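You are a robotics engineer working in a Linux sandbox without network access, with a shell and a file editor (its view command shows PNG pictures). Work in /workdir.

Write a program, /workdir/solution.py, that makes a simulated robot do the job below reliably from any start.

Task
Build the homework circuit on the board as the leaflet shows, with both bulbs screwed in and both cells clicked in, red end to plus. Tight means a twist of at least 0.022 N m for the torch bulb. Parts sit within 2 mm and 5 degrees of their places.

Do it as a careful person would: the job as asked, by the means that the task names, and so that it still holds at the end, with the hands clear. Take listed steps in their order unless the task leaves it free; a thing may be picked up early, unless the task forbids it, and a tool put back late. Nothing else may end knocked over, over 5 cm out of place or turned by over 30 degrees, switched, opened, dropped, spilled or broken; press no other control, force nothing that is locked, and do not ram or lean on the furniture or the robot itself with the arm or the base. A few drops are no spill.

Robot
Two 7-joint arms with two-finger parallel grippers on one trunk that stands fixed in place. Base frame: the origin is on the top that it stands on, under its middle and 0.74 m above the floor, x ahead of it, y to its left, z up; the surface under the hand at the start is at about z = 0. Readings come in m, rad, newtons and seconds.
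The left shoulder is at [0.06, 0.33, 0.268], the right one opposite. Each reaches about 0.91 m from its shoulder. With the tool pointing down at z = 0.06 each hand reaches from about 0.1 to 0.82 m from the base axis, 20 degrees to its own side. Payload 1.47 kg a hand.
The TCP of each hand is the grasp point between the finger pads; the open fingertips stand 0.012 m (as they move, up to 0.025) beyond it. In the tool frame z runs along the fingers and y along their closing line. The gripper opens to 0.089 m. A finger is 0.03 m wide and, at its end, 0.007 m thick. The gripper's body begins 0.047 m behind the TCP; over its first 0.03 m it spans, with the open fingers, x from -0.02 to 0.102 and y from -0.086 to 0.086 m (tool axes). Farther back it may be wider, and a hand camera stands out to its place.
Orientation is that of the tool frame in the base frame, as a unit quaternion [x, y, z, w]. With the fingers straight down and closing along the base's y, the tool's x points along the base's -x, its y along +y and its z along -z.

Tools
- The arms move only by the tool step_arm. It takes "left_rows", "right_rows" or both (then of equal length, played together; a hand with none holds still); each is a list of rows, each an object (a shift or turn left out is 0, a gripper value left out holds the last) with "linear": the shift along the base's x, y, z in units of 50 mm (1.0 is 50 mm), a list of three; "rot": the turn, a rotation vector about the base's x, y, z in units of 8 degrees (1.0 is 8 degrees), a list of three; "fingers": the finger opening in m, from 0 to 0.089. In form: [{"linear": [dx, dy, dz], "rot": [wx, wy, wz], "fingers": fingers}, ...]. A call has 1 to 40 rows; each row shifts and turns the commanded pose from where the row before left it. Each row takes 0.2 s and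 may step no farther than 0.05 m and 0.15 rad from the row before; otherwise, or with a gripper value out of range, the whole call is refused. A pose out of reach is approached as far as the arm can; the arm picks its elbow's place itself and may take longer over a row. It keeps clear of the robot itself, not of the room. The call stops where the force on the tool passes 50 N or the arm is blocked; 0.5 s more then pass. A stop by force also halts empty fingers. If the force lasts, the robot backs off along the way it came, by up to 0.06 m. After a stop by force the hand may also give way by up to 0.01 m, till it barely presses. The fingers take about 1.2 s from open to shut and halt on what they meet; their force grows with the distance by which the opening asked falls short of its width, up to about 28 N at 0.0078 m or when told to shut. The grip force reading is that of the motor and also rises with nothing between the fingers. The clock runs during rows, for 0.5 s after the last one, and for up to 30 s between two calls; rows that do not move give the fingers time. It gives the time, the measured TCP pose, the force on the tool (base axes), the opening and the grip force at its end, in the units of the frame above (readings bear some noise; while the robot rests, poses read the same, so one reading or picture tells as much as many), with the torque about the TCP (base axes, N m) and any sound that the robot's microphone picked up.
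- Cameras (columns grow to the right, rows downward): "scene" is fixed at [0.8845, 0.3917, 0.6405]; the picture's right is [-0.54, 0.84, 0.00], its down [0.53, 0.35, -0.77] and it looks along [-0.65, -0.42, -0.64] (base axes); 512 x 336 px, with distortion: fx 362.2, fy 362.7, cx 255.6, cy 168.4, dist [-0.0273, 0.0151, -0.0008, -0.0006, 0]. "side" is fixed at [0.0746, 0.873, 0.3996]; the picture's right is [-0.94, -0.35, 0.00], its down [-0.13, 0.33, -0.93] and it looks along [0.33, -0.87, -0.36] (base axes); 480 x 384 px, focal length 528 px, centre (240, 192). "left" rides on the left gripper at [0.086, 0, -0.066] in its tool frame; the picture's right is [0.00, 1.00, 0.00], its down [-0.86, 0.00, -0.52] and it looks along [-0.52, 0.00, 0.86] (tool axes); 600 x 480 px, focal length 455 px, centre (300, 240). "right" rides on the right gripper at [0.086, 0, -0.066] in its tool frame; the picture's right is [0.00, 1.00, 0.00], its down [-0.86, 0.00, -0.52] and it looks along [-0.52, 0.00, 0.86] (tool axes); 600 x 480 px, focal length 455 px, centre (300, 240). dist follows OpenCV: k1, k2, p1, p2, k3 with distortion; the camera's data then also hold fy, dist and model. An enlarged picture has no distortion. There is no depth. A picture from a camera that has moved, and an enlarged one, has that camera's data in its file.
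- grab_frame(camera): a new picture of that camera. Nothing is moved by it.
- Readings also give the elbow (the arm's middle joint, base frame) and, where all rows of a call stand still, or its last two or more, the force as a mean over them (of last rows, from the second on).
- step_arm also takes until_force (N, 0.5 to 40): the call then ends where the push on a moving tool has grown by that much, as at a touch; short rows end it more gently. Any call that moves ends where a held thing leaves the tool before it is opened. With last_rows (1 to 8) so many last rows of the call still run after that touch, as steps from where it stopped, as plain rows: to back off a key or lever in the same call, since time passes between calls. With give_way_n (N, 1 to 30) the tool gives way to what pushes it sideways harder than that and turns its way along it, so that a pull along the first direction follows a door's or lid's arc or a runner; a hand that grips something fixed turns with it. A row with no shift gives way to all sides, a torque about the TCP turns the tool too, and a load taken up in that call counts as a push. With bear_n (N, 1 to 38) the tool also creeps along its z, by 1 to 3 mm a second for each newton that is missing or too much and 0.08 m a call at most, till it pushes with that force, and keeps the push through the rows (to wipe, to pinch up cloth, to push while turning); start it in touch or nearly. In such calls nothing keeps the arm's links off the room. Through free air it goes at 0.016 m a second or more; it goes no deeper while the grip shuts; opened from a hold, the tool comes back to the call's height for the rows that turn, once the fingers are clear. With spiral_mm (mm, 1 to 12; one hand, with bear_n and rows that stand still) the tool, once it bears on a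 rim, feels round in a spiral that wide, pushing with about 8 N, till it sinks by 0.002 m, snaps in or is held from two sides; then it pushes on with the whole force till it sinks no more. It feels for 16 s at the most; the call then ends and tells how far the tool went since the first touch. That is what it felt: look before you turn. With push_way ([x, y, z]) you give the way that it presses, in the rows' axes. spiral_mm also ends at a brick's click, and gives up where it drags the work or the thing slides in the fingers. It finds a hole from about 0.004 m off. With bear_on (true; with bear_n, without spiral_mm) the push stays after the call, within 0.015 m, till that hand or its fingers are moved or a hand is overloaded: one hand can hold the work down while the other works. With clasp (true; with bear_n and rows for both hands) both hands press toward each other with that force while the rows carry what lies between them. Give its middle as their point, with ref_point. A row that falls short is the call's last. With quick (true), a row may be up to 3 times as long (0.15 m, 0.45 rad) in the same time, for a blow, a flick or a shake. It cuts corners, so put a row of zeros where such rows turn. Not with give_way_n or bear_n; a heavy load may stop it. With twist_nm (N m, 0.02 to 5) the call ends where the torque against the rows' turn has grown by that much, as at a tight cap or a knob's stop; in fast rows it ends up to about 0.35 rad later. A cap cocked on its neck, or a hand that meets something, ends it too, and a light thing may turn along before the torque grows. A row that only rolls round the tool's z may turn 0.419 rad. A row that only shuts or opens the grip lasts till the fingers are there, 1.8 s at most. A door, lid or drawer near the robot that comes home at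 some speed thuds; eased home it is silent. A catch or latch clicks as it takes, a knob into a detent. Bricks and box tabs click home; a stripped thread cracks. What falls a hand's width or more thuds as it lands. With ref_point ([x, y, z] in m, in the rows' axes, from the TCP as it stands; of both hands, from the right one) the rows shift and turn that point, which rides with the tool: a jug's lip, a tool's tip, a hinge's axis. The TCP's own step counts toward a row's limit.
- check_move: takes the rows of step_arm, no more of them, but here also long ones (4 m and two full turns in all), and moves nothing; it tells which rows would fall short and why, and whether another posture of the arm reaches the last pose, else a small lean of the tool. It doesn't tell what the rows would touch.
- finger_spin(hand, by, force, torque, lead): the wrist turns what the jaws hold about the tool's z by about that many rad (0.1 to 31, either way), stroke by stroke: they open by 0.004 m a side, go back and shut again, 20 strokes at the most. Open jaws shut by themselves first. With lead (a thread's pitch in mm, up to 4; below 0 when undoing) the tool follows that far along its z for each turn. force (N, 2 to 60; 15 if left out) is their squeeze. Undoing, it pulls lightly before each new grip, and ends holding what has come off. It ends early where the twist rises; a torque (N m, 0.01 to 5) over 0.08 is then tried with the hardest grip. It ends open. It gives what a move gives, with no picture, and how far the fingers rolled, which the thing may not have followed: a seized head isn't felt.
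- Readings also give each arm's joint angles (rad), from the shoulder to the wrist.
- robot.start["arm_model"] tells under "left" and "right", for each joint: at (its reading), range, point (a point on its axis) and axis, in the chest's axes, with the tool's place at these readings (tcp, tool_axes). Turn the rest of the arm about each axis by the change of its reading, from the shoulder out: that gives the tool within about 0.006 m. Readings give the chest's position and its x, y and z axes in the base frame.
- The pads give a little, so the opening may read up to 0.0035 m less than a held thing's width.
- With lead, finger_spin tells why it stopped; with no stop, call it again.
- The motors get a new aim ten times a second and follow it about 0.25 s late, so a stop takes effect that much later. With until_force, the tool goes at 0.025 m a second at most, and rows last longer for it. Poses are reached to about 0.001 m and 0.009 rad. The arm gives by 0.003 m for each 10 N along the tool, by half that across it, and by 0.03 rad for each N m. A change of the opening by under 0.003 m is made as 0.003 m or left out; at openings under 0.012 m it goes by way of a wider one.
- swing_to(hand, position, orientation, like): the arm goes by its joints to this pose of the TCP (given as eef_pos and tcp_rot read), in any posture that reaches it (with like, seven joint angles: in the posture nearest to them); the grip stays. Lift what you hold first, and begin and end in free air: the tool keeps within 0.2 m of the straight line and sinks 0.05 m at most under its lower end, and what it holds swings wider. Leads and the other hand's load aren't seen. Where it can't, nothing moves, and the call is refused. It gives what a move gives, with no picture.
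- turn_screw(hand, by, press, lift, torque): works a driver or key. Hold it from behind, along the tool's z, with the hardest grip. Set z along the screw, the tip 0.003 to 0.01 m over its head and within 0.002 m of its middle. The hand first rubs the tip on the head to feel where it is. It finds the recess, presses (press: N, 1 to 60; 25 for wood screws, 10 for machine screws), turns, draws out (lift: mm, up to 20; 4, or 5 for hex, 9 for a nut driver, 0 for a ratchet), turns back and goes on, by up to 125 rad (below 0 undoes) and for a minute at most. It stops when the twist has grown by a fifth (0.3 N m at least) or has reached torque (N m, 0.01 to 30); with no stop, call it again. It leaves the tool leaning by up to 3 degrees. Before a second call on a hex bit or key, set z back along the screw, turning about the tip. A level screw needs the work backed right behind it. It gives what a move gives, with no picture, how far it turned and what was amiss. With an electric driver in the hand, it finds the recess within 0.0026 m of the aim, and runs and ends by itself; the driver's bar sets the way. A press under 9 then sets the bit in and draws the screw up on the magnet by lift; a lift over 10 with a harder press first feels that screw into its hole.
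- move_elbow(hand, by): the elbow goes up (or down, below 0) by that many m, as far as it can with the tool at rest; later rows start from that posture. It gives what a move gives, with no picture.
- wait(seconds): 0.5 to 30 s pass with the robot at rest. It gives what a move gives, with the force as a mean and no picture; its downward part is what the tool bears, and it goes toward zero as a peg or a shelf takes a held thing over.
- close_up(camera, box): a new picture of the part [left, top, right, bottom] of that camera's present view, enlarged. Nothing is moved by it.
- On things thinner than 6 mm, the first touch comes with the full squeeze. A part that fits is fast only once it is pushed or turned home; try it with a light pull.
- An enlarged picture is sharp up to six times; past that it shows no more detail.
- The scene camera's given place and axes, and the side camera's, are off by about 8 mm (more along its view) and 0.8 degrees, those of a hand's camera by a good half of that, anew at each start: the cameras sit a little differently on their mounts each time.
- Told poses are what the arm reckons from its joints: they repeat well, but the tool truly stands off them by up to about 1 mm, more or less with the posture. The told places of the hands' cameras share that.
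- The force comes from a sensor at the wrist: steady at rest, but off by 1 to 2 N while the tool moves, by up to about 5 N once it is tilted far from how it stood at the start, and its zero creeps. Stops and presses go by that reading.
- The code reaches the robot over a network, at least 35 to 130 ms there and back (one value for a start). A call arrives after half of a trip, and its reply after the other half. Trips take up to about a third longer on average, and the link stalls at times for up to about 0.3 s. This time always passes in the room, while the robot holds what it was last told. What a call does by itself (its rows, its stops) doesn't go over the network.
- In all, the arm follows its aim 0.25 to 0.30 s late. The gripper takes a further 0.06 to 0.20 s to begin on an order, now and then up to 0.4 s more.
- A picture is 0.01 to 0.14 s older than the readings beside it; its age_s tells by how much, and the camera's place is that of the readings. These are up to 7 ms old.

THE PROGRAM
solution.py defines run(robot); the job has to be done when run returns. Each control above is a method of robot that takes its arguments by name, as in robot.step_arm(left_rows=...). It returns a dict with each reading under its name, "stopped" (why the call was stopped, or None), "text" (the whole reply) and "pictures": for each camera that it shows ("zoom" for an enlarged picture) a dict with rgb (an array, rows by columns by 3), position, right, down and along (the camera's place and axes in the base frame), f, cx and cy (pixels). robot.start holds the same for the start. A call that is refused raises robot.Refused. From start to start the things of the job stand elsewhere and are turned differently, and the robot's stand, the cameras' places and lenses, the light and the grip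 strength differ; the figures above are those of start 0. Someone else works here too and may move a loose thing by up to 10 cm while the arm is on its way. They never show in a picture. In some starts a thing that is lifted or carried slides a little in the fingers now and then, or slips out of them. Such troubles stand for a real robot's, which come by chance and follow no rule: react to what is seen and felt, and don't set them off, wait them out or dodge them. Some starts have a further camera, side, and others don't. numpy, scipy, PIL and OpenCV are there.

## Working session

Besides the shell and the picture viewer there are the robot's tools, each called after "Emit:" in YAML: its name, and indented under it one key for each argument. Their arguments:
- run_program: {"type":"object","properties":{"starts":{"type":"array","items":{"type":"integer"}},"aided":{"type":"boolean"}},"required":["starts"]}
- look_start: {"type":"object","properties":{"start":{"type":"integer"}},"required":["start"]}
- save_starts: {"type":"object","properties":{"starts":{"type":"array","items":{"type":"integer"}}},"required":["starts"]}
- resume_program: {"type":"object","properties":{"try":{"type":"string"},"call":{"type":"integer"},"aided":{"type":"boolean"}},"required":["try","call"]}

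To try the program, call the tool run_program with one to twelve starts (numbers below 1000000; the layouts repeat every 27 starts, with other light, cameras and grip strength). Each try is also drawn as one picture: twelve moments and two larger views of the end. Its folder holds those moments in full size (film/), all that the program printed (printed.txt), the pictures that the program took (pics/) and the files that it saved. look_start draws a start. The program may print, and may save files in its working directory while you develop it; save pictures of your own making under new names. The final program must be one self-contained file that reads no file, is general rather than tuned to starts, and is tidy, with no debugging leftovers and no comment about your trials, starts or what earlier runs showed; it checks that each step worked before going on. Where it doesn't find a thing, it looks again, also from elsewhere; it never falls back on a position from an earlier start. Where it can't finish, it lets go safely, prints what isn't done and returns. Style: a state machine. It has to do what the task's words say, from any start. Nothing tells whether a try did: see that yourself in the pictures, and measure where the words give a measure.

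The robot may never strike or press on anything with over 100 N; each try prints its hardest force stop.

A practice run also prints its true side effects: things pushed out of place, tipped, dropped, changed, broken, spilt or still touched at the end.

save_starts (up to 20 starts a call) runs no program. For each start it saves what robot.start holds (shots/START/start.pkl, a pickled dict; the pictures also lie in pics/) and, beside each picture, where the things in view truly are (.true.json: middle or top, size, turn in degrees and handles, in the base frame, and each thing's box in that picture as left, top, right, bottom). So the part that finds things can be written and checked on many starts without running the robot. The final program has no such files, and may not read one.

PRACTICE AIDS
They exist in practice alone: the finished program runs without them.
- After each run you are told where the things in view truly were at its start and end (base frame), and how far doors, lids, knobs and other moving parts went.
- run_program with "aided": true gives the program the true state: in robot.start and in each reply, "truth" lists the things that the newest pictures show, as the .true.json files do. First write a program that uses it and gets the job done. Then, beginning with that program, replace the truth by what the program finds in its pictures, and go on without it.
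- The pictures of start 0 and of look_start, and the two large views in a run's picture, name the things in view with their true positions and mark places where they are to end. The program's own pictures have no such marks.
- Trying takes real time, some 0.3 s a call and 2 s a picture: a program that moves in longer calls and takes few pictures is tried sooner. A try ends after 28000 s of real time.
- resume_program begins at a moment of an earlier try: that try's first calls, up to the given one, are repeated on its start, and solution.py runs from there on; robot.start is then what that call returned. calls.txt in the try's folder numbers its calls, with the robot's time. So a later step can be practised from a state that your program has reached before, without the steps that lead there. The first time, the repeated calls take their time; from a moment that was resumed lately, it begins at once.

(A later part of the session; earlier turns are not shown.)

```bash
cd /workdir && cat src/a_frames.py src/b_things.py src/c_kinematics.py
```

```text
"""Builds the homework circuit: blocks onto their pins, cells into their cradles, bulbs into their sockets.

The hand cameras survey the table and are calibrated on the board. A state machine then takes the parts in the
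leaflet's order. Each part is looked at before it is gripped, measured in the fingers, pushed home under force
control and checked. Lengths are in m, angles in rad, and a pose is a 4 x 4 matrix in the base frame.
"""
import itertools
from collections import Counter
from contextlib import contextmanager
from dataclasses import dataclass, field

import cv2
import numpy as np
from scipy import ndimage
from scipy.sparse.csgraph import dijkstra
from scipy.spatial.transform import Rotation

# ---------------------------------------------------------------------------------------------------------------------
# Frames
# ---------------------------------------------------------------------------------------------------------------------

DEG = np.pi / 180


def frame(position=(0, 0, 0), rotation=np.eye(3)):
    pose = np.eye(4)
    pose[:3, :3] = rotation
    pose[:3, 3] = position
    return pose


def shift(x=0.0, y=0.0, z=0.0):
    return frame((x, y, z))


def turn(x=0.0, y=0.0, z=0.0):
    """The turn with this rotation vector."""
    return frame(rotation=cv2.Rodrigues(np.array([x, y, z], float))[0])


def nudge(six):
    """The pose made of a shift and a rotation vector."""
    return shift(*six[:3]) @ turn(*six[3:])


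def inverse(pose):
    return np.linalg.inv(pose)


def apply(pose, points):
    return np.asarray(points) @ np.swapaxes(pose[..., :3, :3], -1, -2) + pose[..., None, :3, 3]


def rotation_vector(pose):
    return Rotation.from_matrix(pose[:3, :3]).as_rotvec()


def heading(pose):
    return np.arctan2(pose[1, 0], pose[0, 0])


def close_to(a, b, distance, angle):
    return np.linalg.norm(a[:3, 3] - b[:3, 3]) < distance and np.linalg.norm(rotation_vector(inverse(a) @ b)) < angle


def unit(vectors):
    return vectors / np.maximum(np.linalg.norm(vectors, axis=-1, keepdims=True), 1e-12)


@dataclass
class Box:
    pose: np.ndarray
    half: np.ndarray

    @classmethod
    def between(cls, low, high):
        low, high = np.array(low), np.array(high)
        return cls(frame((low + high) / 2), abs(high - low) / 2)

    def moved(self, pose):
        return Box(pose @ self.pose, self.half)

    def corners(self):
        return apply(self.pose, np.array(list(itertools.product((-1, 1), repeat=3))) * self.half)

    def distance(self, points):
        beyond = abs((points - self.pose[:3, 3]) @ self.pose[:3, :3]) - self.half
        return np.linalg.norm(np.maximum(beyond, 0), axis=-1) + np.minimum(beyond.max(-1), 0)

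    def hides(self, points, eye):
        """Which of the points the box hides from the eye."""
        start = (points - self.pose[:3, 3]) @ self.pose[:3, :3]
        way = unit((eye - points) @ self.pose[:3, :3]) + 1e-12
        a, b = (-self.half - start) / way, (self.half - start) / way
        return np.maximum(a, b).min(-1) > np.maximum(np.minimum(a, b).max(-1), 0) + 2e-4


# ---------------------------------------------------------------------------------------------------------------------
# The board and the parts
# ---------------------------------------------------------------------------------------------------------------------
# The board's frame lies in the middle of its top, with x toward the cradles. A part's frame lies in the middle of its
# body or its glass, with x along it: toward a cell's red end and toward a bulb's thread.

BOARD_TOP = 0.012
BOARD_HALF = np.array([0.1, 0.135])
PITCH = 0.07
STRIP_WIDTH = 0.006
STRIP_LENGTH = 0.021
PIN_SIZE = (0.002, 0.01)
CRADLES = ((0.07, 0.0), (0.07, 0.07))
CRADLE_BOXES = [Box.between((x - 0.0095, y - 0.0295, 0), (x + 0.0095, y + 0.0295, 0.0155)) for x, y in CRADLES]
CRADLE_WALLS = [Box.between((x - 0.0085, y + end * 0.026, 0), (x + 0.0085, y + end * 0.0295, 0.016))
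                for x, y in CRADLES for end in (-1, 1)]
BLOCK_HALF = np.array([0.025, 0.009, 0.008])
CELL_RADIUS = 0.007
GLASS_RADIUS = 0.0075
BULB_FOOT = 0.0203
SOCKET_RIM = 0.018
RACK_FLOOR = 0.005


def board_strips():
    """The node and the direction of each brass strip."""
    nodes = [np.array([i, j, 0]) * PITCH for i in (-1, 0, 1) for j in (-1.5, -0.5, 0.5, 1.5)]
    for node, other in itertools.permutations(nodes, 2):
        middle = (node + other)[:2] / 2
        if np.linalg.norm(other - node) < 1.1 * PITCH and not any(np.allclose(middle, place) for place in CRADLES):
            yield node, unit(other - node)


STRIPS = list(board_strips())
PINS = np.array([(node + 0.018 * way)[:2] for node, way in STRIPS])


@dataclass
class Solid:
    """A convex piece of one colour."""
    colour: str
    points: np.ndarray

    def __post_init__(self):
        self.box = Box.between(self.points.min(0), self.points.max(0))


def rod(colour, axis, profile, centre=(0, 0, 0)):
    """A solid of revolution about a part's axis; the profile lists (place along the axis, radius)."""
    rings = [(along, radius * np.cos(a), radius * np.sin(a))
             for along, radius in profile for a in np.arange(0, 360, 15) * DEG]
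    return Solid(colour, np.roll(rings, axis, axis=1) + centre)


def block(colour, *fittings):
    eyelets = [rod("brass", 2, [(BLOCK_HALF[2], 0.0042)], (x, 0, 0)) for x in (-0.017, 0.017)]
    return [Solid(colour, Box(np.eye(4), BLOCK_HALF).corners()), *fittings, *eyelets]


SOLIDS = {
    "switch": block("red", rod("pale", 2, [(0.008, 0.0075), (0.011, 0.0075)]),
                    rod("pale", 2, [(0.011, 0.005), (0.018, 0.005), (0.019, 0.0045)])),
    "resistor": block("green", rod("pale", 0, [(-0.009, 0.0032), (0.009, 0.0032)], (0, 0, 0.0114))),
    "holder": block("yellow", rod("brass", 2, [(0.008, 0.007), (SOCKET_RIM, 0.007)])),
    "link": block("blue"),
    "cell": [rod("blue", 0, [(-0.025, CELL_RADIUS), (0.0098, CELL_RADIUS)]),
             rod("red", 0, [(0.0098, 0.0072), (0.023, 0.0072)])],
    "bulb": [rod("pale", 0, [(-0.0087, 0.0045), (-0.008, 0.0062), (-0.0068, 0.0072), (-0.005, GLASS_RADIUS),
                             (0.005, GLASS_RADIUS), (0.009, 0.0048)]),
             rod("pale", 0, [(0.009, 0.0045), (0.0194, 0.0045), (BULB_FOOT, 0.0036)])],
}


ROUND = ("cell", "bulb")

# The points of each part that the pads may meet.
BODIES = {kind: solids[0].points for kind, solids in SOLIDS.items()}
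BODIES["cell"] = rod("blue", 0, [(-0.025, CELL_RADIUS), (0.025, CELL_RADIUS)]).points
BODIES["bulb"] = np.concatenate([solid.points for solid in SOLIDS["bulb"]])


def lyings(kind):
    """How a part may lie on the table with its length along x: the right way up, on its sides, upside down."""
    if kind == "cell":
        return [shift(z=CELL_RADIUS)]
    if kind == "bulb":
        return [shift(z=0.0072) @ turn(y=-3 * DEG)]
    sides = [shift(z=BLOCK_HALF[1]) @ turn(x=way * 90 * DEG) for way in (1, -1)]
    return [shift(z=BLOCK_HALF[2]), *sides] + [shift(z=BLOCK_HALF[2]) @ turn(x=np.pi)] * (kind == "link")


def extent(kind):
    """The box round a part, in its own frame."""
    points = np.concatenate([solid.points for solid in SOLIDS[kind]])
    return Box.between(points.min(0), points.max(0))


def flat_on_table(kind, pose):
    """The pose laid flat on the table if it is nearly so, else None."""
    for lying in lyings(kind):
        flat = shift(*pose[:2, 3]) @ turn(z=heading(pose)) @ lying
        if abs(extent(kind).moved(flat).corners() - extent(kind).moved(pose).corners()).max() < 0.0025:
            return flat
    return None


@dataclass(eq=False)
class Part:
    kind: str
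    pose: np.ndarray

    def boxes(self):
        return [solid.box.moved(self.pose) for solid in SOLIDS[self.kind] if solid.box.half.min() > 1e-4]


def lying_of(part):
    """The way to lie on the table that is nearest to how a part lies."""
    return max(lyings(part.kind), key=lambda lying: lying[2, :3] @ part.pose[2, :3])


def lies_raised(part):
    return part.pose[2, 3] - lying_of(part)[2, 3] > 0.65 * RACK_FLOOR


@dataclass(eq=False)
class Slot:
    """A place of the circuit.

    It has the leaflet's step, its part's final pose in the board's frame, and the height above that pose at which the
    part comes to rest before it is clicked or screwed home.
    """
    step: int
    kind: str
    pose: np.ndarray
    entry: float = 0.0
    part: Part = None
    done: bool = False

    def __str__(self):
        return f"the {self.kind} at ({self.pose[0, 3]:.3f}, {self.pose[1, 3]:.3f}) on the board"


def circuit():
    """The places in the order of the leaflet's steps."""
    along_x, along_y = np.eye(4), turn(z=-90 * DEG)
    blocks = [(2, "switch", 0.07, -0.07, along_y), (2, "resistor", -0.035, -0.035, along_x),
              (2, "holder", 0, 0, along_y), (2, "holder", -0.07, 0, along_y),
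              (3, "link", 0.035, 0.105, along_x), (3, "link", 0, 0.07, along_y), (3, "link", -0.035, 0.035, along_x),
              (3, "link", 0, -0.07, along_y), (3, "link", 0.035, -0.105, along_x)]
    return ([Slot(step, kind, shift(x, y, BLOCK_HALF[2]) @ way) for step, kind, x, y, way in blocks]
            + [Slot(4, "cell", shift(x, y, 0.011) @ along_y, 0.0055) for x, y in CRADLES]
            + [Slot(4, "bulb", shift(x, y, 0.016 + BULB_FOOT) @ turn(y=90 * DEG), 0.004)
               for _, kind, x, y, _ in blocks if kind == "holder"])


NEEDED = Counter(slot.kind for slot in circuit())


# ---------------------------------------------------------------------------------------------------------------------
# Kinematics
# ---------------------------------------------------------------------------------------------------------------------

TOOL_DOWN = turn(y=np.pi)
CAMERA_MOUNT = shift(0.0865, 0, -0.0661) @ turn(z=90 * DEG) @ turn(x=-31.14 * DEG)
WIDE_OPEN = 0.089

# Balls (x, y, z from the shoulder, radius) over the right arm's second to sixth link in the zero posture.
# The left arm is its mirror image.
LINK_BALLS = (
    [(0, 0, 0, 0.055), (0, 0.045, 0, 0.052), (0, 0.085, 0, 0.053), (0, 0.088, 0.06, 0.05), (0, 0.085, 0.125, 0.052),
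     (0, 0.04, 0.125, 0.05), (0, 0, 0.125, 0.05), (0, 0, 0.18, 0.048)],
    [(0.008, 0, 0.235, 0.05), (0.052, 0.025, 0.293, 0.05), (0.052, -0.02, 0.293, 0.05)],
    [(0.052, -0.072, 0.293, 0.05), (0.015, -0.072, 0.34, 0.048), (-0.025, -0.07, 0.38, 0.05),
     (-0.025, -0.025, 0.38, 0.048), (-0.025, 0.01, 0.38, 0.046), (-0.025, 0, 0.43, 0.046)],
    [(-0.025, 0, 0.475, 0.045), (-0.025, -0.015, 0.525, 0.045), (-0.025, -0.045, 0.58, 0.042),
     (-0.025, -0.045, 0.636, 0.046)],
    [(-0.025, 0.02, 0.636, 0.047), (-0.065, 0, 0.636, 0.046)])
UPPER_ARM, LOWER_ARM = slice(0, 8), slice(19, None)


def fingertip(gap):
    """How far the fingertips stand beyond the TCP."""
    return np.interp(gap, (0, 0.018, 0.032, 0.05, 0.089), (0.0246, 0.0252, 0.0248, 0.023, 0.0123))


def finger_boxes(gap):
    tip = fingertip(gap)
    steps = ((tip, tip - 0.012, 0.007), (tip - 0.012, tip - 0.04, 0.013), (tip - 0.04, tip - 0.075, 0.022))
    return [Box.between((-0.0155, side * gap / 2, far), (0.0155, side * (gap / 2 + thick), near))
            for side in (-1, 1) for far, near, thick in steps]


def hand_balls(gap):
    """The hand as balls (x, y, z, radius) in the tool frame."""
    tip = fingertip(gap)
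    knuckle = np.array([gap / 2 + 0.009, tip - 0.047])
    crank = np.array([0.04 + 0.36 * gap, -0.04 - 0.3 * gap])
    balls = []
    for side in (-1, 1):
        balls += [(x, side * (gap / 2 + 0.0035), tip - z, 0.0035)
                  for x in (-0.0125, -0.006, 0, 0.006, 0.0125) for z in (0.003, 0.01)]
        balls += [(x, side * (gap / 2 + 0.0065), tip - z, 0.0065)
                  for x in (-0.0095, 0, 0.0095) for z in (0.018, 0.028, 0.038)]
        balls += [(x, side * y, z, 0.012) for x in (-0.007, 0.007) for y, z in np.linspace(knuckle, crank, 4)]
        balls += [(0, side * 0.026, z, radius) for z, radius in ((-0.072, 0.028), (-0.1, 0.031), (-0.13, 0.035))]
    balls += [(0, 0, z, 0.043) for z in (-0.155, -0.185, -0.215, -0.25, -0.28)]
    balls += [(-0.04, 0, -0.09, 0.021), (-0.04, 0, -0.108, 0.021)]
    balls += [(0.095, 0, -0.079, 0.022), (0.072, 0, -0.095, 0.018), (0.048, 0, -0.11, 0.018)]
    return np.array(balls)


def guard_balls(gap):
    """The coarser balls by which the robot keeps its hand off the arms' bases."""
    pairs = ((gap / 2 - 0.002, 0.0136, 0.019), (0.048 + 0.25 * gap, -0.046, 0.013))
    return np.array([(0, side * y, z, radius) for side in (-1, 1) for y, z, radius in pairs]
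                    + [(0.077, 0, -0.0845, 0.032), (0.01, 0, -0.113, 0.068)])


def angle_about(axis, a, b):
    """The turn about the axis that takes direction a toward direction b."""
    return np.arctan2(np.cross(a, b) @ axis, (a * b).sum(-1) - (a @ axis) * (b @ axis))


def two_turns(outer, inner, a, b, sign):
    """The turns about two axes at right angles that take vector a to vector b."""
    along_outer, along_inner = b @ outer, a @ inner
    rest = (a * a).sum(-1) - along_outer ** 2 - along_inner ** 2
    across = sign * np.sqrt(np.where(rest >= 0, rest, np.nan))
    middle = (along_outer[:, None] * outer + along_inner[:, None] * inner
              + across[:, None] * np.cross(outer, inner))
    return angle_about(outer, middle, b), angle_about(inner, a, middle)


def crossing(point_a, axis_a, point_b, axis_b):
    along = np.linalg.lstsq(np.stack([axis_a, -axis_b], 1), point_b - point_a, rcond=None)[0]
    return point_a + along[0] * axis_a


class Chain:
    """The seven joints of one arm, reckoned from the posture in which they all read zero."""

    def __init__(self, start, hand):
        model = start["arm_model"][hand]
        chest = frame(start["chest position"], np.array(start["chest axes"]).T)
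        self.low, self.high = np.array(model["range"]).T
        self.set_axes(apply(chest, model["point"]), unit(np.array(model["axis"]) @ chest[:3, :3].T))
        back = self.links(-np.array(model["at"]))
        self.tool = back[6] @ chest @ frame(model["tcp"], np.array(model["tool_axes"]).T)
        self.set_axes(apply(back, self.points[:, None])[:, 0], (back[:, :3, :3] @ self.axes[..., None])[..., 0])
        self.shoulder = crossing(self.points[0], self.axes[0], self.points[1], self.axes[1])
        self.wrist = crossing(self.points[4], self.axes[4], self.points[5], self.axes[5])
        self.elbow = self.points[3] + self.axes[3] * ((self.shoulder - self.points[3]) @ self.axes[3])
        self.link_balls = [np.array(balls) * (1, -np.sign(self.shoulder[1]), 1, 1) for balls in LINK_BALLS]

    def set_axes(self, points, axes):
        self.points, self.axes = points, axes
        self.twists = np.zeros((7, 4, 4))
        self.twists[:, :3, :3] = np.cross(np.eye(3), axes[:, None])
        self.twists[:, :3, 3] = np.cross(points, axes)

    def joint(self, index, angle):
        twist, angle = self.twists[index], np.asarray(angle)[..., None, None]
        return np.eye(4) + np.sin(angle) * twist + (1 - np.cos(angle)) * (twist @ twist)

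    def links(self, postures):
        """How each link has moved from the zero posture; the first index is the link."""
        return np.array(list(itertools.accumulate((self.joint(i, postures[..., i]) for i in range(7)), np.matmul)))

    def tool_pose(self, postures):
        return self.links(postures)[6] @ self.tool

    def postures(self, tool):
        """The postures that give this tool pose, in steps of the last joint."""
        rolls = np.arange(-170, 171, 5) * DEG
        roll = np.tile(rolls, 4)
        wrist_sign = np.repeat((1, -1, 1, -1), len(rolls))
        shoulder_sign = np.repeat((1, 1, -1, -1), len(rolls))
        sixth = tool @ inverse(self.tool) @ self.joint(6, -roll)
        span = apply(inverse(sixth), [self.shoulder])[:, 0] - self.wrist
        upper, fore = self.shoulder - self.elbow, self.wrist - self.elbow
        cosine = (upper @ upper + fore @ fore - (span * span).sum(-1)) / (2 * np.sqrt((upper @ upper) * (fore @ fore)))
        bend = angle_about(self.axes[3], fore, upper) - np.arccos(np.where(abs(cosine) <= 1, cosine, np.nan))
        target = apply(self.joint(3, -bend), [self.shoulder])[:, 0] - self.wrist
        q5, q6 = two_turns(self.axes[4], self.axes[5], span, target, wrist_sign)
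        third = (sixth @ self.joint(5, -q6) @ self.joint(4, -q5) @ self.joint(3, -bend))[:, :3, :3]
        q1, q2 = two_turns(self.axes[0], self.axes[1], np.tile(self.axes[2], (len(roll), 1)), third @ self.axes[2],
                           shoulder_sign)
        rest = (self.joint(1, -q2) @ self.joint(0, -q1))[:, :3, :3] @ third
        q3 = angle_about(self.axes[2], self.axes[1], rest @ self.axes[1])
        found = (np.stack([q1, q2, q3, bend, q5, q6, roll], 1) - self.low) % (2 * np.pi) + self.low
        return found[self.allows(found)]

    def allows(self, postures):
        return ((postures > self.low + 0.06) & (postures < self.high - 0.06)).all(-1)

    def along(self, posture, tools):
        """The postures that take the tool through these poses with the least movement, as far as it gets."""
        found = [posture]
        for tool in tools:
            for _ in range(4):
                links = self.links(posture)
                now = links[6] @ self.tool
                miss = np.append((tool - now)[:3, 3], rotation_vector(tool @ inverse(now)))
                axes = (links[:, :3, :3] @ self.axes[..., None])[..., 0]
                levers = now[:3, 3] - apply(links, self.points[:, None])[:, 0]
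                posture = posture + np.linalg.lstsq(np.hstack([np.cross(axes, levers), axes]).T, miss, rcond=None)[0]
            if abs(miss).max() > 0.001 or abs(posture - found[-1]).max() > 0.7 or not self.allows(posture):
                break
            found.append(posture)
        return np.array(found)

    def strain(self, postures):
        """How awkward postures are: twisted, stretched or near a joint's stop."""
        room = np.minimum(postures - self.low, self.high - postures)
        return (0.5 * postures[..., 2] ** 2 + 0.25 * postures[..., 4] ** 2
                + 12 * (np.maximum(0.45 - room, 0) ** 2).sum(-1) + 6 * np.maximum(1.0 - postures[..., 3], 0) ** 2
                + np.maximum(-postures[..., 5], 0))

    def balls(self, postures, in_hand):
        """Centres and radii of balls that cover the moving links and what rides on the tool."""
        links = self.links(postures)
        centres = [apply(link, balls[:, :3] + self.shoulder) for link, balls in zip(links[1:], self.link_balls)]
        centres.append(apply(links[6] @ self.tool, in_hand[:, :3]))
        return np.concatenate(centres, -2), np.concatenate([*self.link_balls, in_hand])[:, 3]
```

```bash
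cd /workdir && cat src/d_views.py src/e_fit.py src/f_find.py
```

```text
# ---------------------------------------------------------------------------------------------------------------------
# Pictures and the board in them
# ---------------------------------------------------------------------------------------------------------------------


@dataclass
class Camera:
    """What is learnt about a camera: how it sits off its told place, and the gains that balance its colours."""
    offset: np.ndarray = field(default_factory=lambda: np.eye(4))
    gains: np.ndarray = field(default_factory=lambda: np.ones(3, np.float32))


class View:
    def __init__(self, picture, camera, gap=None):
        self.rgb = np.asarray(picture["rgb"], np.uint8)
        self.told = frame(picture["position"], np.array([picture["right"], picture["down"], picture["along"]]).T)
        self.told[:3, :3] = Rotation.from_matrix(self.told[:3, :3]).as_matrix()
        self.lens = np.array([[picture["f"], 0, picture["cx"] - 0.5], [0, picture["f"], picture["cy"] - 0.5], [0, 0, 1]])
        self.size = np.array(self.rgb.shape[1::-1])
        self.camera, self.gap = camera, gap

    @property
    def pose(self):
        return self.told @ self.camera.offset

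    @property
    def eye(self):
        return self.pose[:3, 3]

    @property
    def tool(self):
        return self.told @ inverse(CAMERA_MOUNT)

    def fingers(self):
        return [] if self.gap is None else [box.moved(self.tool) for box in finger_boxes(self.gap)]

    def colours(self):
        return self.rgb * self.camera.gains

    def project(self, points, pose=None):
        pose = self.pose if pose is None else pose
        rays = (points - pose[:3, 3]) @ pose[:3, :3] @ self.lens.T
        return rays[..., :2] / np.maximum(rays[..., 2:], 1e-4)

    def pixels(self, length, pose):
        """How many pixels a length spans at a thing's distance."""
        return length * self.lens[0, 0] / np.linalg.norm(pose[:3, 3] - self.eye)

    def shows(self, pixels, border=0):
        return ((pixels >= border) & (pixels <= self.size - 1 - border)).all(-1)

    def at(self, pixels):
        """The colours at those of the pixels that lie in the picture."""
        columns, rows = np.round(pixels[self.shows(pixels)]).astype(int).T
        return self.rgb[rows, columns].astype(np.float32)

    def on_level(self, pixels, height):
        """The points at this height that the pixels show."""
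        rays = np.insert(np.asarray(pixels, float), 2, 1, axis=-1) @ inverse(self.lens).T @ self.pose[:3, :3].T
        return self.eye + rays * (height - self.eye[2]) / np.minimum(rays[..., 2:], -1e-6)

    def plan(self, image, origin, step, shape, height, blank=0):
        """The image laid onto a level grid whose rows run along x and whose columns run along y."""
        grid = np.array([[0, step, origin[0]], [step, 0, origin[1]], [0, 0, height], [0, 0, 1]])
        warp = self.lens @ (inverse(self.pose) @ grid)[:3]
        flat = cv2.warpPerspective(image, warp, tuple(shape[::-1]), flags=cv2.INTER_LINEAR | cv2.WARP_INVERSE_MAP,
                                   borderValue=blank)
        flat[np.add.outer(np.arange(shape[0]) * warp[2, 1], np.arange(shape[1]) * warp[2, 0]) < -warp[2, 2]] = blank
        return flat


def board_template(step, yaw):
    """The board as its blue light shows it, on a grid like that of View.plan."""
    fine = step / 3
    image = np.full((3 * (2 * int(0.175 / step) + 1),) * 2, 0.15, np.float32)

    def paint(box, value):
        corners = box.moved(turn(z=yaw)).corners()[:, 1::-1] / fine + (len(image) - 1) / 2
        cv2.fillConvexPoly(image, cv2.convexHull(np.round(corners).astype(np.int32)), value)

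    paint(Box(np.eye(4), np.append(BOARD_HALF, 0)), 1.0)
    for node, way in STRIPS:
        across = np.cross((0, 0, 1), way) * STRIP_WIDTH / 2
        paint(Box.between(node - across, node + way * STRIP_LENGTH + across), 0.2)
    for box in CRADLE_BOXES:
        paint(box, 0.0)
    return cv2.resize(image, None, fx=1 / 3, fy=1 / 3, interpolation=cv2.INTER_AREA)


def find_board(view, near=None):
    """The board's rough pose in a view and how well it matches, searched everywhere or near a known pose."""
    if near is None:
        step, origin, span, yaws = 0.004, np.array([-0.15, -1.0]), (1.1, 2.0), np.arange(-180, 180, 4) * DEG
    else:
        step, origin, span, yaws = 0.002, near[:2, 3] - 0.24, (0.48, 0.48), heading(near) + np.arange(-6, 7) * DEG
    flat = view.plan(view.rgb[..., 2].astype(np.float32), origin, step, (np.array(span) / step).astype(int), BOARD_TOP)

    def detail(image):
        return image - cv2.GaussianBlur(image, None, 0.012 / step)

    flat, best = detail(flat), (None, -1.0)
    flat[::2, ::2] += 0.5
    for yaw in yaws:
        template = detail(board_template(step, yaw))
        _, score, _, corner = cv2.minMaxLoc(cv2.matchTemplate(flat, template, cv2.TM_CCOEFF_NORMED))
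        if score > best[1]:
            x, y = origin + (np.array(corner[::-1]) + len(template) // 2) * step
            best = (shift(x, y, BOARD_TOP) @ turn(z=yaw), score)
    return best


# ---------------------------------------------------------------------------------------------------------------------
# Fitting shapes to the edges in pictures
# ---------------------------------------------------------------------------------------------------------------------

EDGE_STEP = 0.5


@dataclass
class Edges:
    """Points of a model, and the lines in a view on which they were found."""
    view: View
    points: np.ndarray
    normals: np.ndarray
    lines: np.ndarray
    sought: int

    def misses(self, pose, camera=None):
        return (self.view.project(apply(pose, self.points), camera) * self.normals).sum(-1) - self.lines


def seek_edges(view, pose, points, tangents, inward, reach, strength, hiders=()):
    """Looks across the model's edges, as far as the reach, for the strongest step in the picture."""
    places = apply(pose, points)
    pixels = view.project(places)
    along = unit(view.project(apply(pose, points + 1e-4 * tangents)) - pixels)
    normals = along[:, ::-1] * (1, -1)
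    normals *= np.where(((view.project(apply(pose, inward)) - pixels) * normals).sum(-1) > 0, -1, 1)[:, None]
    radius = int(max(2.0, view.pixels(reach, pose)) / EDGE_STEP) + 8
    seen = view.shows(pixels, 5)
    for box in [*view.fingers(), *hiders]:
        seen &= ~box.hides(places, view.eye)
    points, pixels, normals = points[seen], pixels[seen], normals[seen]
    if not seen.any():
        return Edges(view, points, normals, np.zeros(0), 0)
    offsets = np.arange(-radius, radius + 1) * EDGE_STEP
    across = (pixels[:, None] + offsets[:, None] * normals[:, None]).astype(np.float32)
    aside = (normals[:, None, ::-1] * (1, -1)).astype(np.float32)
    profile = sum(cv2.remap(view.rgb, across + k * aside, None, cv2.INTER_LINEAR, borderMode=cv2.BORDER_REPLICATE)
                  .astype(np.float32) for k in (-1, 0, 1)) / 3 * view.camera.gains
    steps = strength(profile) * np.exp(-0.7 * (offsets / (radius * EDGE_STEP)) ** 2)
    peak = steps[:, 7:-7].argmax(1) + 7
    before, best, after = (steps[np.arange(len(peak)), peak + k] for k in (-1, 0, 1))
    found = (best > 1) & (best >= np.maximum(before, after))
    offset = offsets[peak] + EDGE_STEP * 0.5 * (before - after) / np.minimum(before - 2 * best + after, -1e-6)
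    return Edges(view, points[found], normals[found], ((pixels * normals).sum(-1) + offset)[found], len(points))


def slope(profile):
    return ndimage.gaussian_filter1d(profile, 1.5, axis=1, order=1) / EDGE_STEP


def solve(misses, start, spread, scale):
    """Robust least squares for unknowns that are expected within the spread about zero."""
    unknowns = np.array(start, float)
    for _ in range(5):
        miss = misses(unknowns)
        if not len(miss):
            break
        slopes = np.stack([(misses(unknowns + step) - miss) / 1e-6 for step in np.eye(len(unknowns)) * 1e-6], 1)
        weights = min(1.0, 100 / len(miss)) / (1 + (miss / scale) ** 2) ** 2
        firmness = 1 / np.asarray(spread) ** 2
        unknowns -= np.linalg.solve((slopes.T * weights) @ slopes + np.diag(firmness),
                                    (slopes.T * weights) @ miss + firmness * unknowns)
    return unknowns


@dataclass
class Fit:
    pose: np.ndarray
    edges: list

    def hits(self):
        return np.array([(abs(edges.misses(self.pose)) < max(1.5, edges.view.pixels(0.0004, self.pose))).sum()
                         for edges in self.edges])

    def shares(self):
        return self.hits() / np.maximum([edges.sought for edges in self.edges], 20)

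    @property
    def share(self):
        """How much of what should be in sight was found where it should be."""
        return self.hits().sum() / max(sum(edges.sought for edges in self.edges), 20)


def settle(seek, views, pose, spread, reaches):
    """Moves a pose, within the spread along and about its own axes, till the model lies on the views' edges."""
    unknowns, found = np.zeros(6), []
    for reach in reaches:
        found = [seek(view, pose @ nudge(unknowns), reach) for view in views]
        pixels = max(view.pixels(reach, pose) for view in views)

        def misses(trial):
            moved = pose @ nudge(trial)
            return np.concatenate([edges.misses(moved) for edges in found])

        unknowns = solve(misses, unknowns, spread, max(pixels, 1.5))
    return Fit(pose @ nudge(unknowns), found)


def strip_edges():
    """Points on the strips' long edges, with the edge's direction and a point inside."""
    return np.array([(node + along * way + side * STRIP_WIDTH / 2 * np.cross((0, 0, 1), way), way, node + along * way)
                     for node, way in STRIPS for along in np.linspace(0.007, 0.014, 4) for side in (-1, 1)])


STRIP_EDGES = np.swapaxes(strip_edges(), 0, 1)


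def fit_board(view, pose, spread, reaches, hiders=()):
    hiders = [*hiders, *(box.moved(pose) for box in CRADLE_BOXES)]

    def brass_to_board(profile):
        return slope(profile[..., 2]) / (0.04 * profile[..., 2].max(1, keepdims=True) + 2)

    def seek(view, pose, reach):
        return seek_edges(view, pose, *STRIP_EDGES, reach, brass_to_board, hiders)

    return settle(seek, [view], pose, spread, reaches)


def sight_board(view, rough):
    """The board's fit in a far view, where it may show well off the rough pose, or None."""
    pose, score = find_board(view, rough)
    fit = fit_board(view, pose, [0.005] * 3 + [0.02] * 3, (0.005, 0.003, 0.002))
    return fit if score > 0.45 and fit.share > 0.6 else None


def calibrate(fits):
    """Finds the board's pose, and each camera's offset and colour balance, from fits of the board."""
    found = [fit.edges[0] for fit in fits]
    cameras = list({id(edges.view.camera): edges.view.camera for edges in found}.values())
    middle = shift(*np.median([fit.pose[:2, 3] for fit in fits], axis=0), BOARD_TOP) @ turn(z=heading(fits[0].pose))

    def misses(unknowns):
        for camera, six in zip(cameras, unknowns[3:].reshape(-1, 6)):
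            camera.offset = nudge(six)
        board = middle @ shift(*unknowns[:2]) @ turn(z=unknowns[2])
        return np.concatenate([edges.misses(board) for edges in found])

    spread = [0.1] * 3 + ([0.02] * 3 + [0.05] * 3) * len(cameras)
    unknowns = np.zeros(len(spread))
    for scale in (50, 5, 2.5):
        unknowns = solve(misses, unknowns, spread, scale)
    if np.median(abs(misses(unknowns))) > 2.0:
        raise Trouble("the views of the board disagree")
    board = middle @ shift(*unknowns[:2]) @ turn(z=unknowns[2])
    bare = apply(board, [(x, y, 0) for x in (-0.035, 0.035) for y in (-0.07, 0, 0.07)])
    for camera in cameras:
        tints = np.concatenate([edges.view.at(edges.view.project(bare)) for edges in found if edges.view.camera is camera])
        camera.gains = (1 / np.median(tints / tints[:, 1:2].clip(1), axis=0)).astype(np.float32)
    return board


# ---------------------------------------------------------------------------------------------------------------------
# Finding the parts
# ---------------------------------------------------------------------------------------------------------------------

# For each colour, the hues in degrees and the saturations at which it begins, is full, stays full and ends.
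COLOURS = {
    "red": ((-35, -20, 9, 16), (0.35, 0.55, 1, 2)),
    "wood": ((8, 15, 30, 35), (0.3, 0.42, 0.84, 0.95)),
    "brass": ((22, 28, 40, 44), (0.35, 0.55, 1, 2)),
    "yellow": ((37, 42, 70, 85), (0.25, 0.45, 1, 2)),
    "green": ((70, 95, 160, 180), (0.2, 0.4, 1, 2)),
    "blue": ((185, 200, 245, 270), (0.2, 0.4, 1, 2)),
    "pale": ((-62, -61, 301, 302), (-1, 0, 0.35, 0.58)),
}

# How far a fit may move a part along and about its own axes.
FLAT_SPREAD = np.array([0.01, 0.01, 0.0001, 0.001, 0.001, 0.3])
FREE_SPREAD = np.array([0.01, 0.01, 0.01, 0.01, 0.1, 0.3])


def likeness(colours, name):
    """How much balanced colours are of the named one, from 0 to 1."""
    hue, saturation, value = cv2.split(cv2.cvtColor(colours, cv2.COLOR_RGB2HSV))
    hues, saturations = COLOURS[name]
    return (np.interp((hue + 60) % 360 - 60, hues, (0, 1, 1, 0))
            * np.interp(saturation * value / (value + 6), saturations, (0, 1, 1, 0)))


def outline(solid, view, pose):
    """Points on a solid's outline in a view, with the outline's direction there."""
    pixels = view.project(apply(pose, solid.points))
    hull = cv2.convexHull(pixels.astype(np.float32), returnPoints=False)[:, 0]
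    ahead = np.roll(hull, -1)
    lengths = np.linalg.norm(pixels[ahead] - pixels[hull], axis=1) + 1e-9
    count = int(np.linalg.norm(solid.box.half) / 0.0005) + 4
    marks = (np.arange(count) + 0.5) / count * lengths.sum()
    side = np.searchsorted(lengths.cumsum(), marks)
    sides = (solid.points[ahead] - solid.points[hull])[side]
    points = solid.points[ahead][side] - sides * ((lengths.cumsum()[side] - marks) / lengths[side])[:, None]
    return points, unit(sides), np.ptp(pixels, axis=0).max()


def fit_part(kind, views, pose, spread, reaches, hiders=()):
    def seek(view, pose, reach):
        found = []
        for solid in SOLIDS[kind]:
            def out_of_colour(profile):
                like = likeness(profile, solid.colour)
                step = np.linalg.norm(slope(profile), axis=-1) * 60 / (profile.max((1, 2))[:, None] + 40)
                return step * np.roll(like, 4, 1) * (1 - (0.7 if solid.colour == "pale" else 0.95) * np.roll(like, -4, 1))

            points, tangents, size = outline(solid, view, pose)
            if size > 14 or kind in ROUND or not found:
                others = [other.box.moved(pose) for other in SOLIDS[kind] if other is not solid]
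                found.append(seek_edges(view, pose, points, tangents, solid.box.pose[None, :3, 3], reach, out_of_colour,
                                        [*others, *hiders]))
        return Edges(view, *(np.concatenate([getattr(edges, name) for edges in found])
                             for name in ("points", "normals", "lines")), sum(edges.sought for edges in found))

    return settle(seek, views, pose, spread, reaches)


def masks(view, colour):
    """Where a colour shows. What is pale comes in two: bright like a bulb's glass, and grey like its thread."""
    mask = likeness(view.colours(), colour) > 0.5
    if colour != "pale":
        return [mask]
    value = view.rgb.max(-1) * mask
    brightest = np.maximum(cv2.dilate(value, np.ones((25, 25))), 100)
    return [value > 0.75 * brightest, (value > 0.25 * brightest) & (value < 0.75 * brightest)]


def patches(view, colour, height):
    """The level poses of the patches of a colour that have about the size of a part or of a bulb's piece."""
    least, most = (60, 500) if colour == "pale" else (130, 2600)
    for mask in masks(view, colour):
        mask = cv2.morphologyEx(mask.astype(np.uint8), cv2.MORPH_OPEN, np.ones((3, 3)))
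        mask = cv2.morphologyEx(mask, cv2.MORPH_CLOSE, np.ones((3, 3)))
        for contour in cv2.findContours(mask, cv2.RETR_LIST, cv2.CHAIN_APPROX_SIMPLE)[0]:
            if cv2.contourArea(contour, oriented=True) > -40:
                continue
            hull = view.on_level(cv2.convexHull(contour)[:, 0], height)[:, :2] * 1000
            moments = cv2.moments(hull.astype(np.float32))
            if least < moments["m00"] < most and np.ptp(hull, axis=0).max() < 1.7 * np.sqrt(most):
                yaw = 0.5 * np.arctan2(2 * moments["mu11"], moments["mu20"] - moments["mu02"])
                yield shift(*np.array([moments["m10"], moments["m01"]]) / moments["m00"] / 1000) @ turn(z=yaw)


def filled(kind, view, pose, hiders=()):
    """How far a part's body shows its colours where it is thought to be, from 0 to 1."""
    shares, values = [], []
    for solid in SOLIDS[kind][:2 if kind in ROUND else 1]:
        middle = solid.box.pose[:3, 3]
        rim = outline(solid, view, pose)[0]
        points = apply(pose, np.concatenate([middle + share * (rim - middle) for share in (0.45, 0.75)]))
        for box in [*view.fingers(), *hiders, *(other.box.moved(pose) for other in SOLIDS[kind] if other is not solid)]:
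            points = points[~box.hides(points, view.eye)]
        colours = view.at(view.project(points)) * view.camera.gains
        if len(colours) > 5:
            shares.append(likeness(colours[None], solid.colour).mean() / (0.85 if kind == "bulb" else 0.65))
            values.append(np.median(colours))
    if kind == "bulb" and len(values) == 2 and abs(pose[2, 0]) < 0.5:
        shares.append(np.interp(values[1] / (values[0] + 1), (0.85, 0.95), (1, 0)))
    return min(1.0, min(shares, default=0))


def sureness(kind, fit, hiders=()):
    """For each view of a fit, how well the part's outline and its colour show there."""
    return fit.shares() * [filled(kind, edges.view, fit.pose, hiders) for edges in fit.edges]


def best_guess(kind, view, patch, fallen):
    """The fit in one view of the way to lie that best explains a patch of the part's first colour, or None."""
    if kind == "bulb":
        places = [turn(z=way) @ shift(back) for way in np.arange(0, 360, 30) * DEG for back in (0, -0.0145)]
    else:
        places = [turn(z=way) @ shift(0.007) for way in (0, np.pi)] if kind == "cell" else [np.eye(4)]
    guesses = [patch @ place @ lying for place in places for lying in lyings(kind)[:None if fallen else 1]]
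    shown = np.array([filled(kind, view, guess) for guess in guesses])
    fits = [fit_part(kind, [view], guesses[index], flat_spread(guesses[index]), (0.008, 0.004, 0.0015))
            for index in (-shown).argsort()[:4] if shown[index] > max(0.3, shown.max() - 0.4)]
    return max(fits, key=lambda fit: sureness(kind, fit)[0], default=None)


def flat_spread(pose):
    return FLAT_SPREAD if abs(pose[2, 2]) > 0.7 else FLAT_SPREAD[[0, 2, 1, 3, 5, 4]]


def find_parts(kind, count, views, known, level, fallen, least):
    """So many parts of a kind that are not known yet and that two views show at least so surely; the surest first."""
    def taken(place, parts):
        return any(box.distance(place) < 0.004 for part in parts for box in part.boxes())

    found, certain = [], []
    for view, patch in ((view, patch) for view in views for patch in patches(view, SOLIDS[kind][0].colour, level + 0.008)):
        if len(certain) == count:
            break
        if taken(patch[:3, 3] + (0, 0, level + 0.008), [*known, *certain]):
            continue
        seen = best_guess(kind, view, shift(z=level) @ patch, fallen)
        if seen is None or sureness(kind, seen)[0] < least - 0.2:
            continue
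        showing = [other for other in views if other is view or other.shows(other.project(seen.pose[:3, 3]), 15)]
        fit = fit_part(kind, showing, seen.pose, FREE_SPREAD, (0.006, 0.004, 0.002, 0.002))
        best = np.sort(np.append(sureness(kind, fit), (0, 0)))[::-1][:3]
        if best[1] > least and 0.003 < fit.pose[2, 3] < 0.055 and not taken(fit.pose[:3, 3], [*known, *certain]):
            flat = flat_on_table(kind, fit.pose)
            found.append((best.mean(), Part(kind, fit.pose if flat is None else flat)))
            certain += [found[-1][1]] * int(best.mean() > 0.93)
    parts = []
    for _, part in sorted(found, key=lambda item: -item[0]):
        if not taken(part.pose[:3, 3], parts):
            parts.append(part)
    return parts[:count]
```

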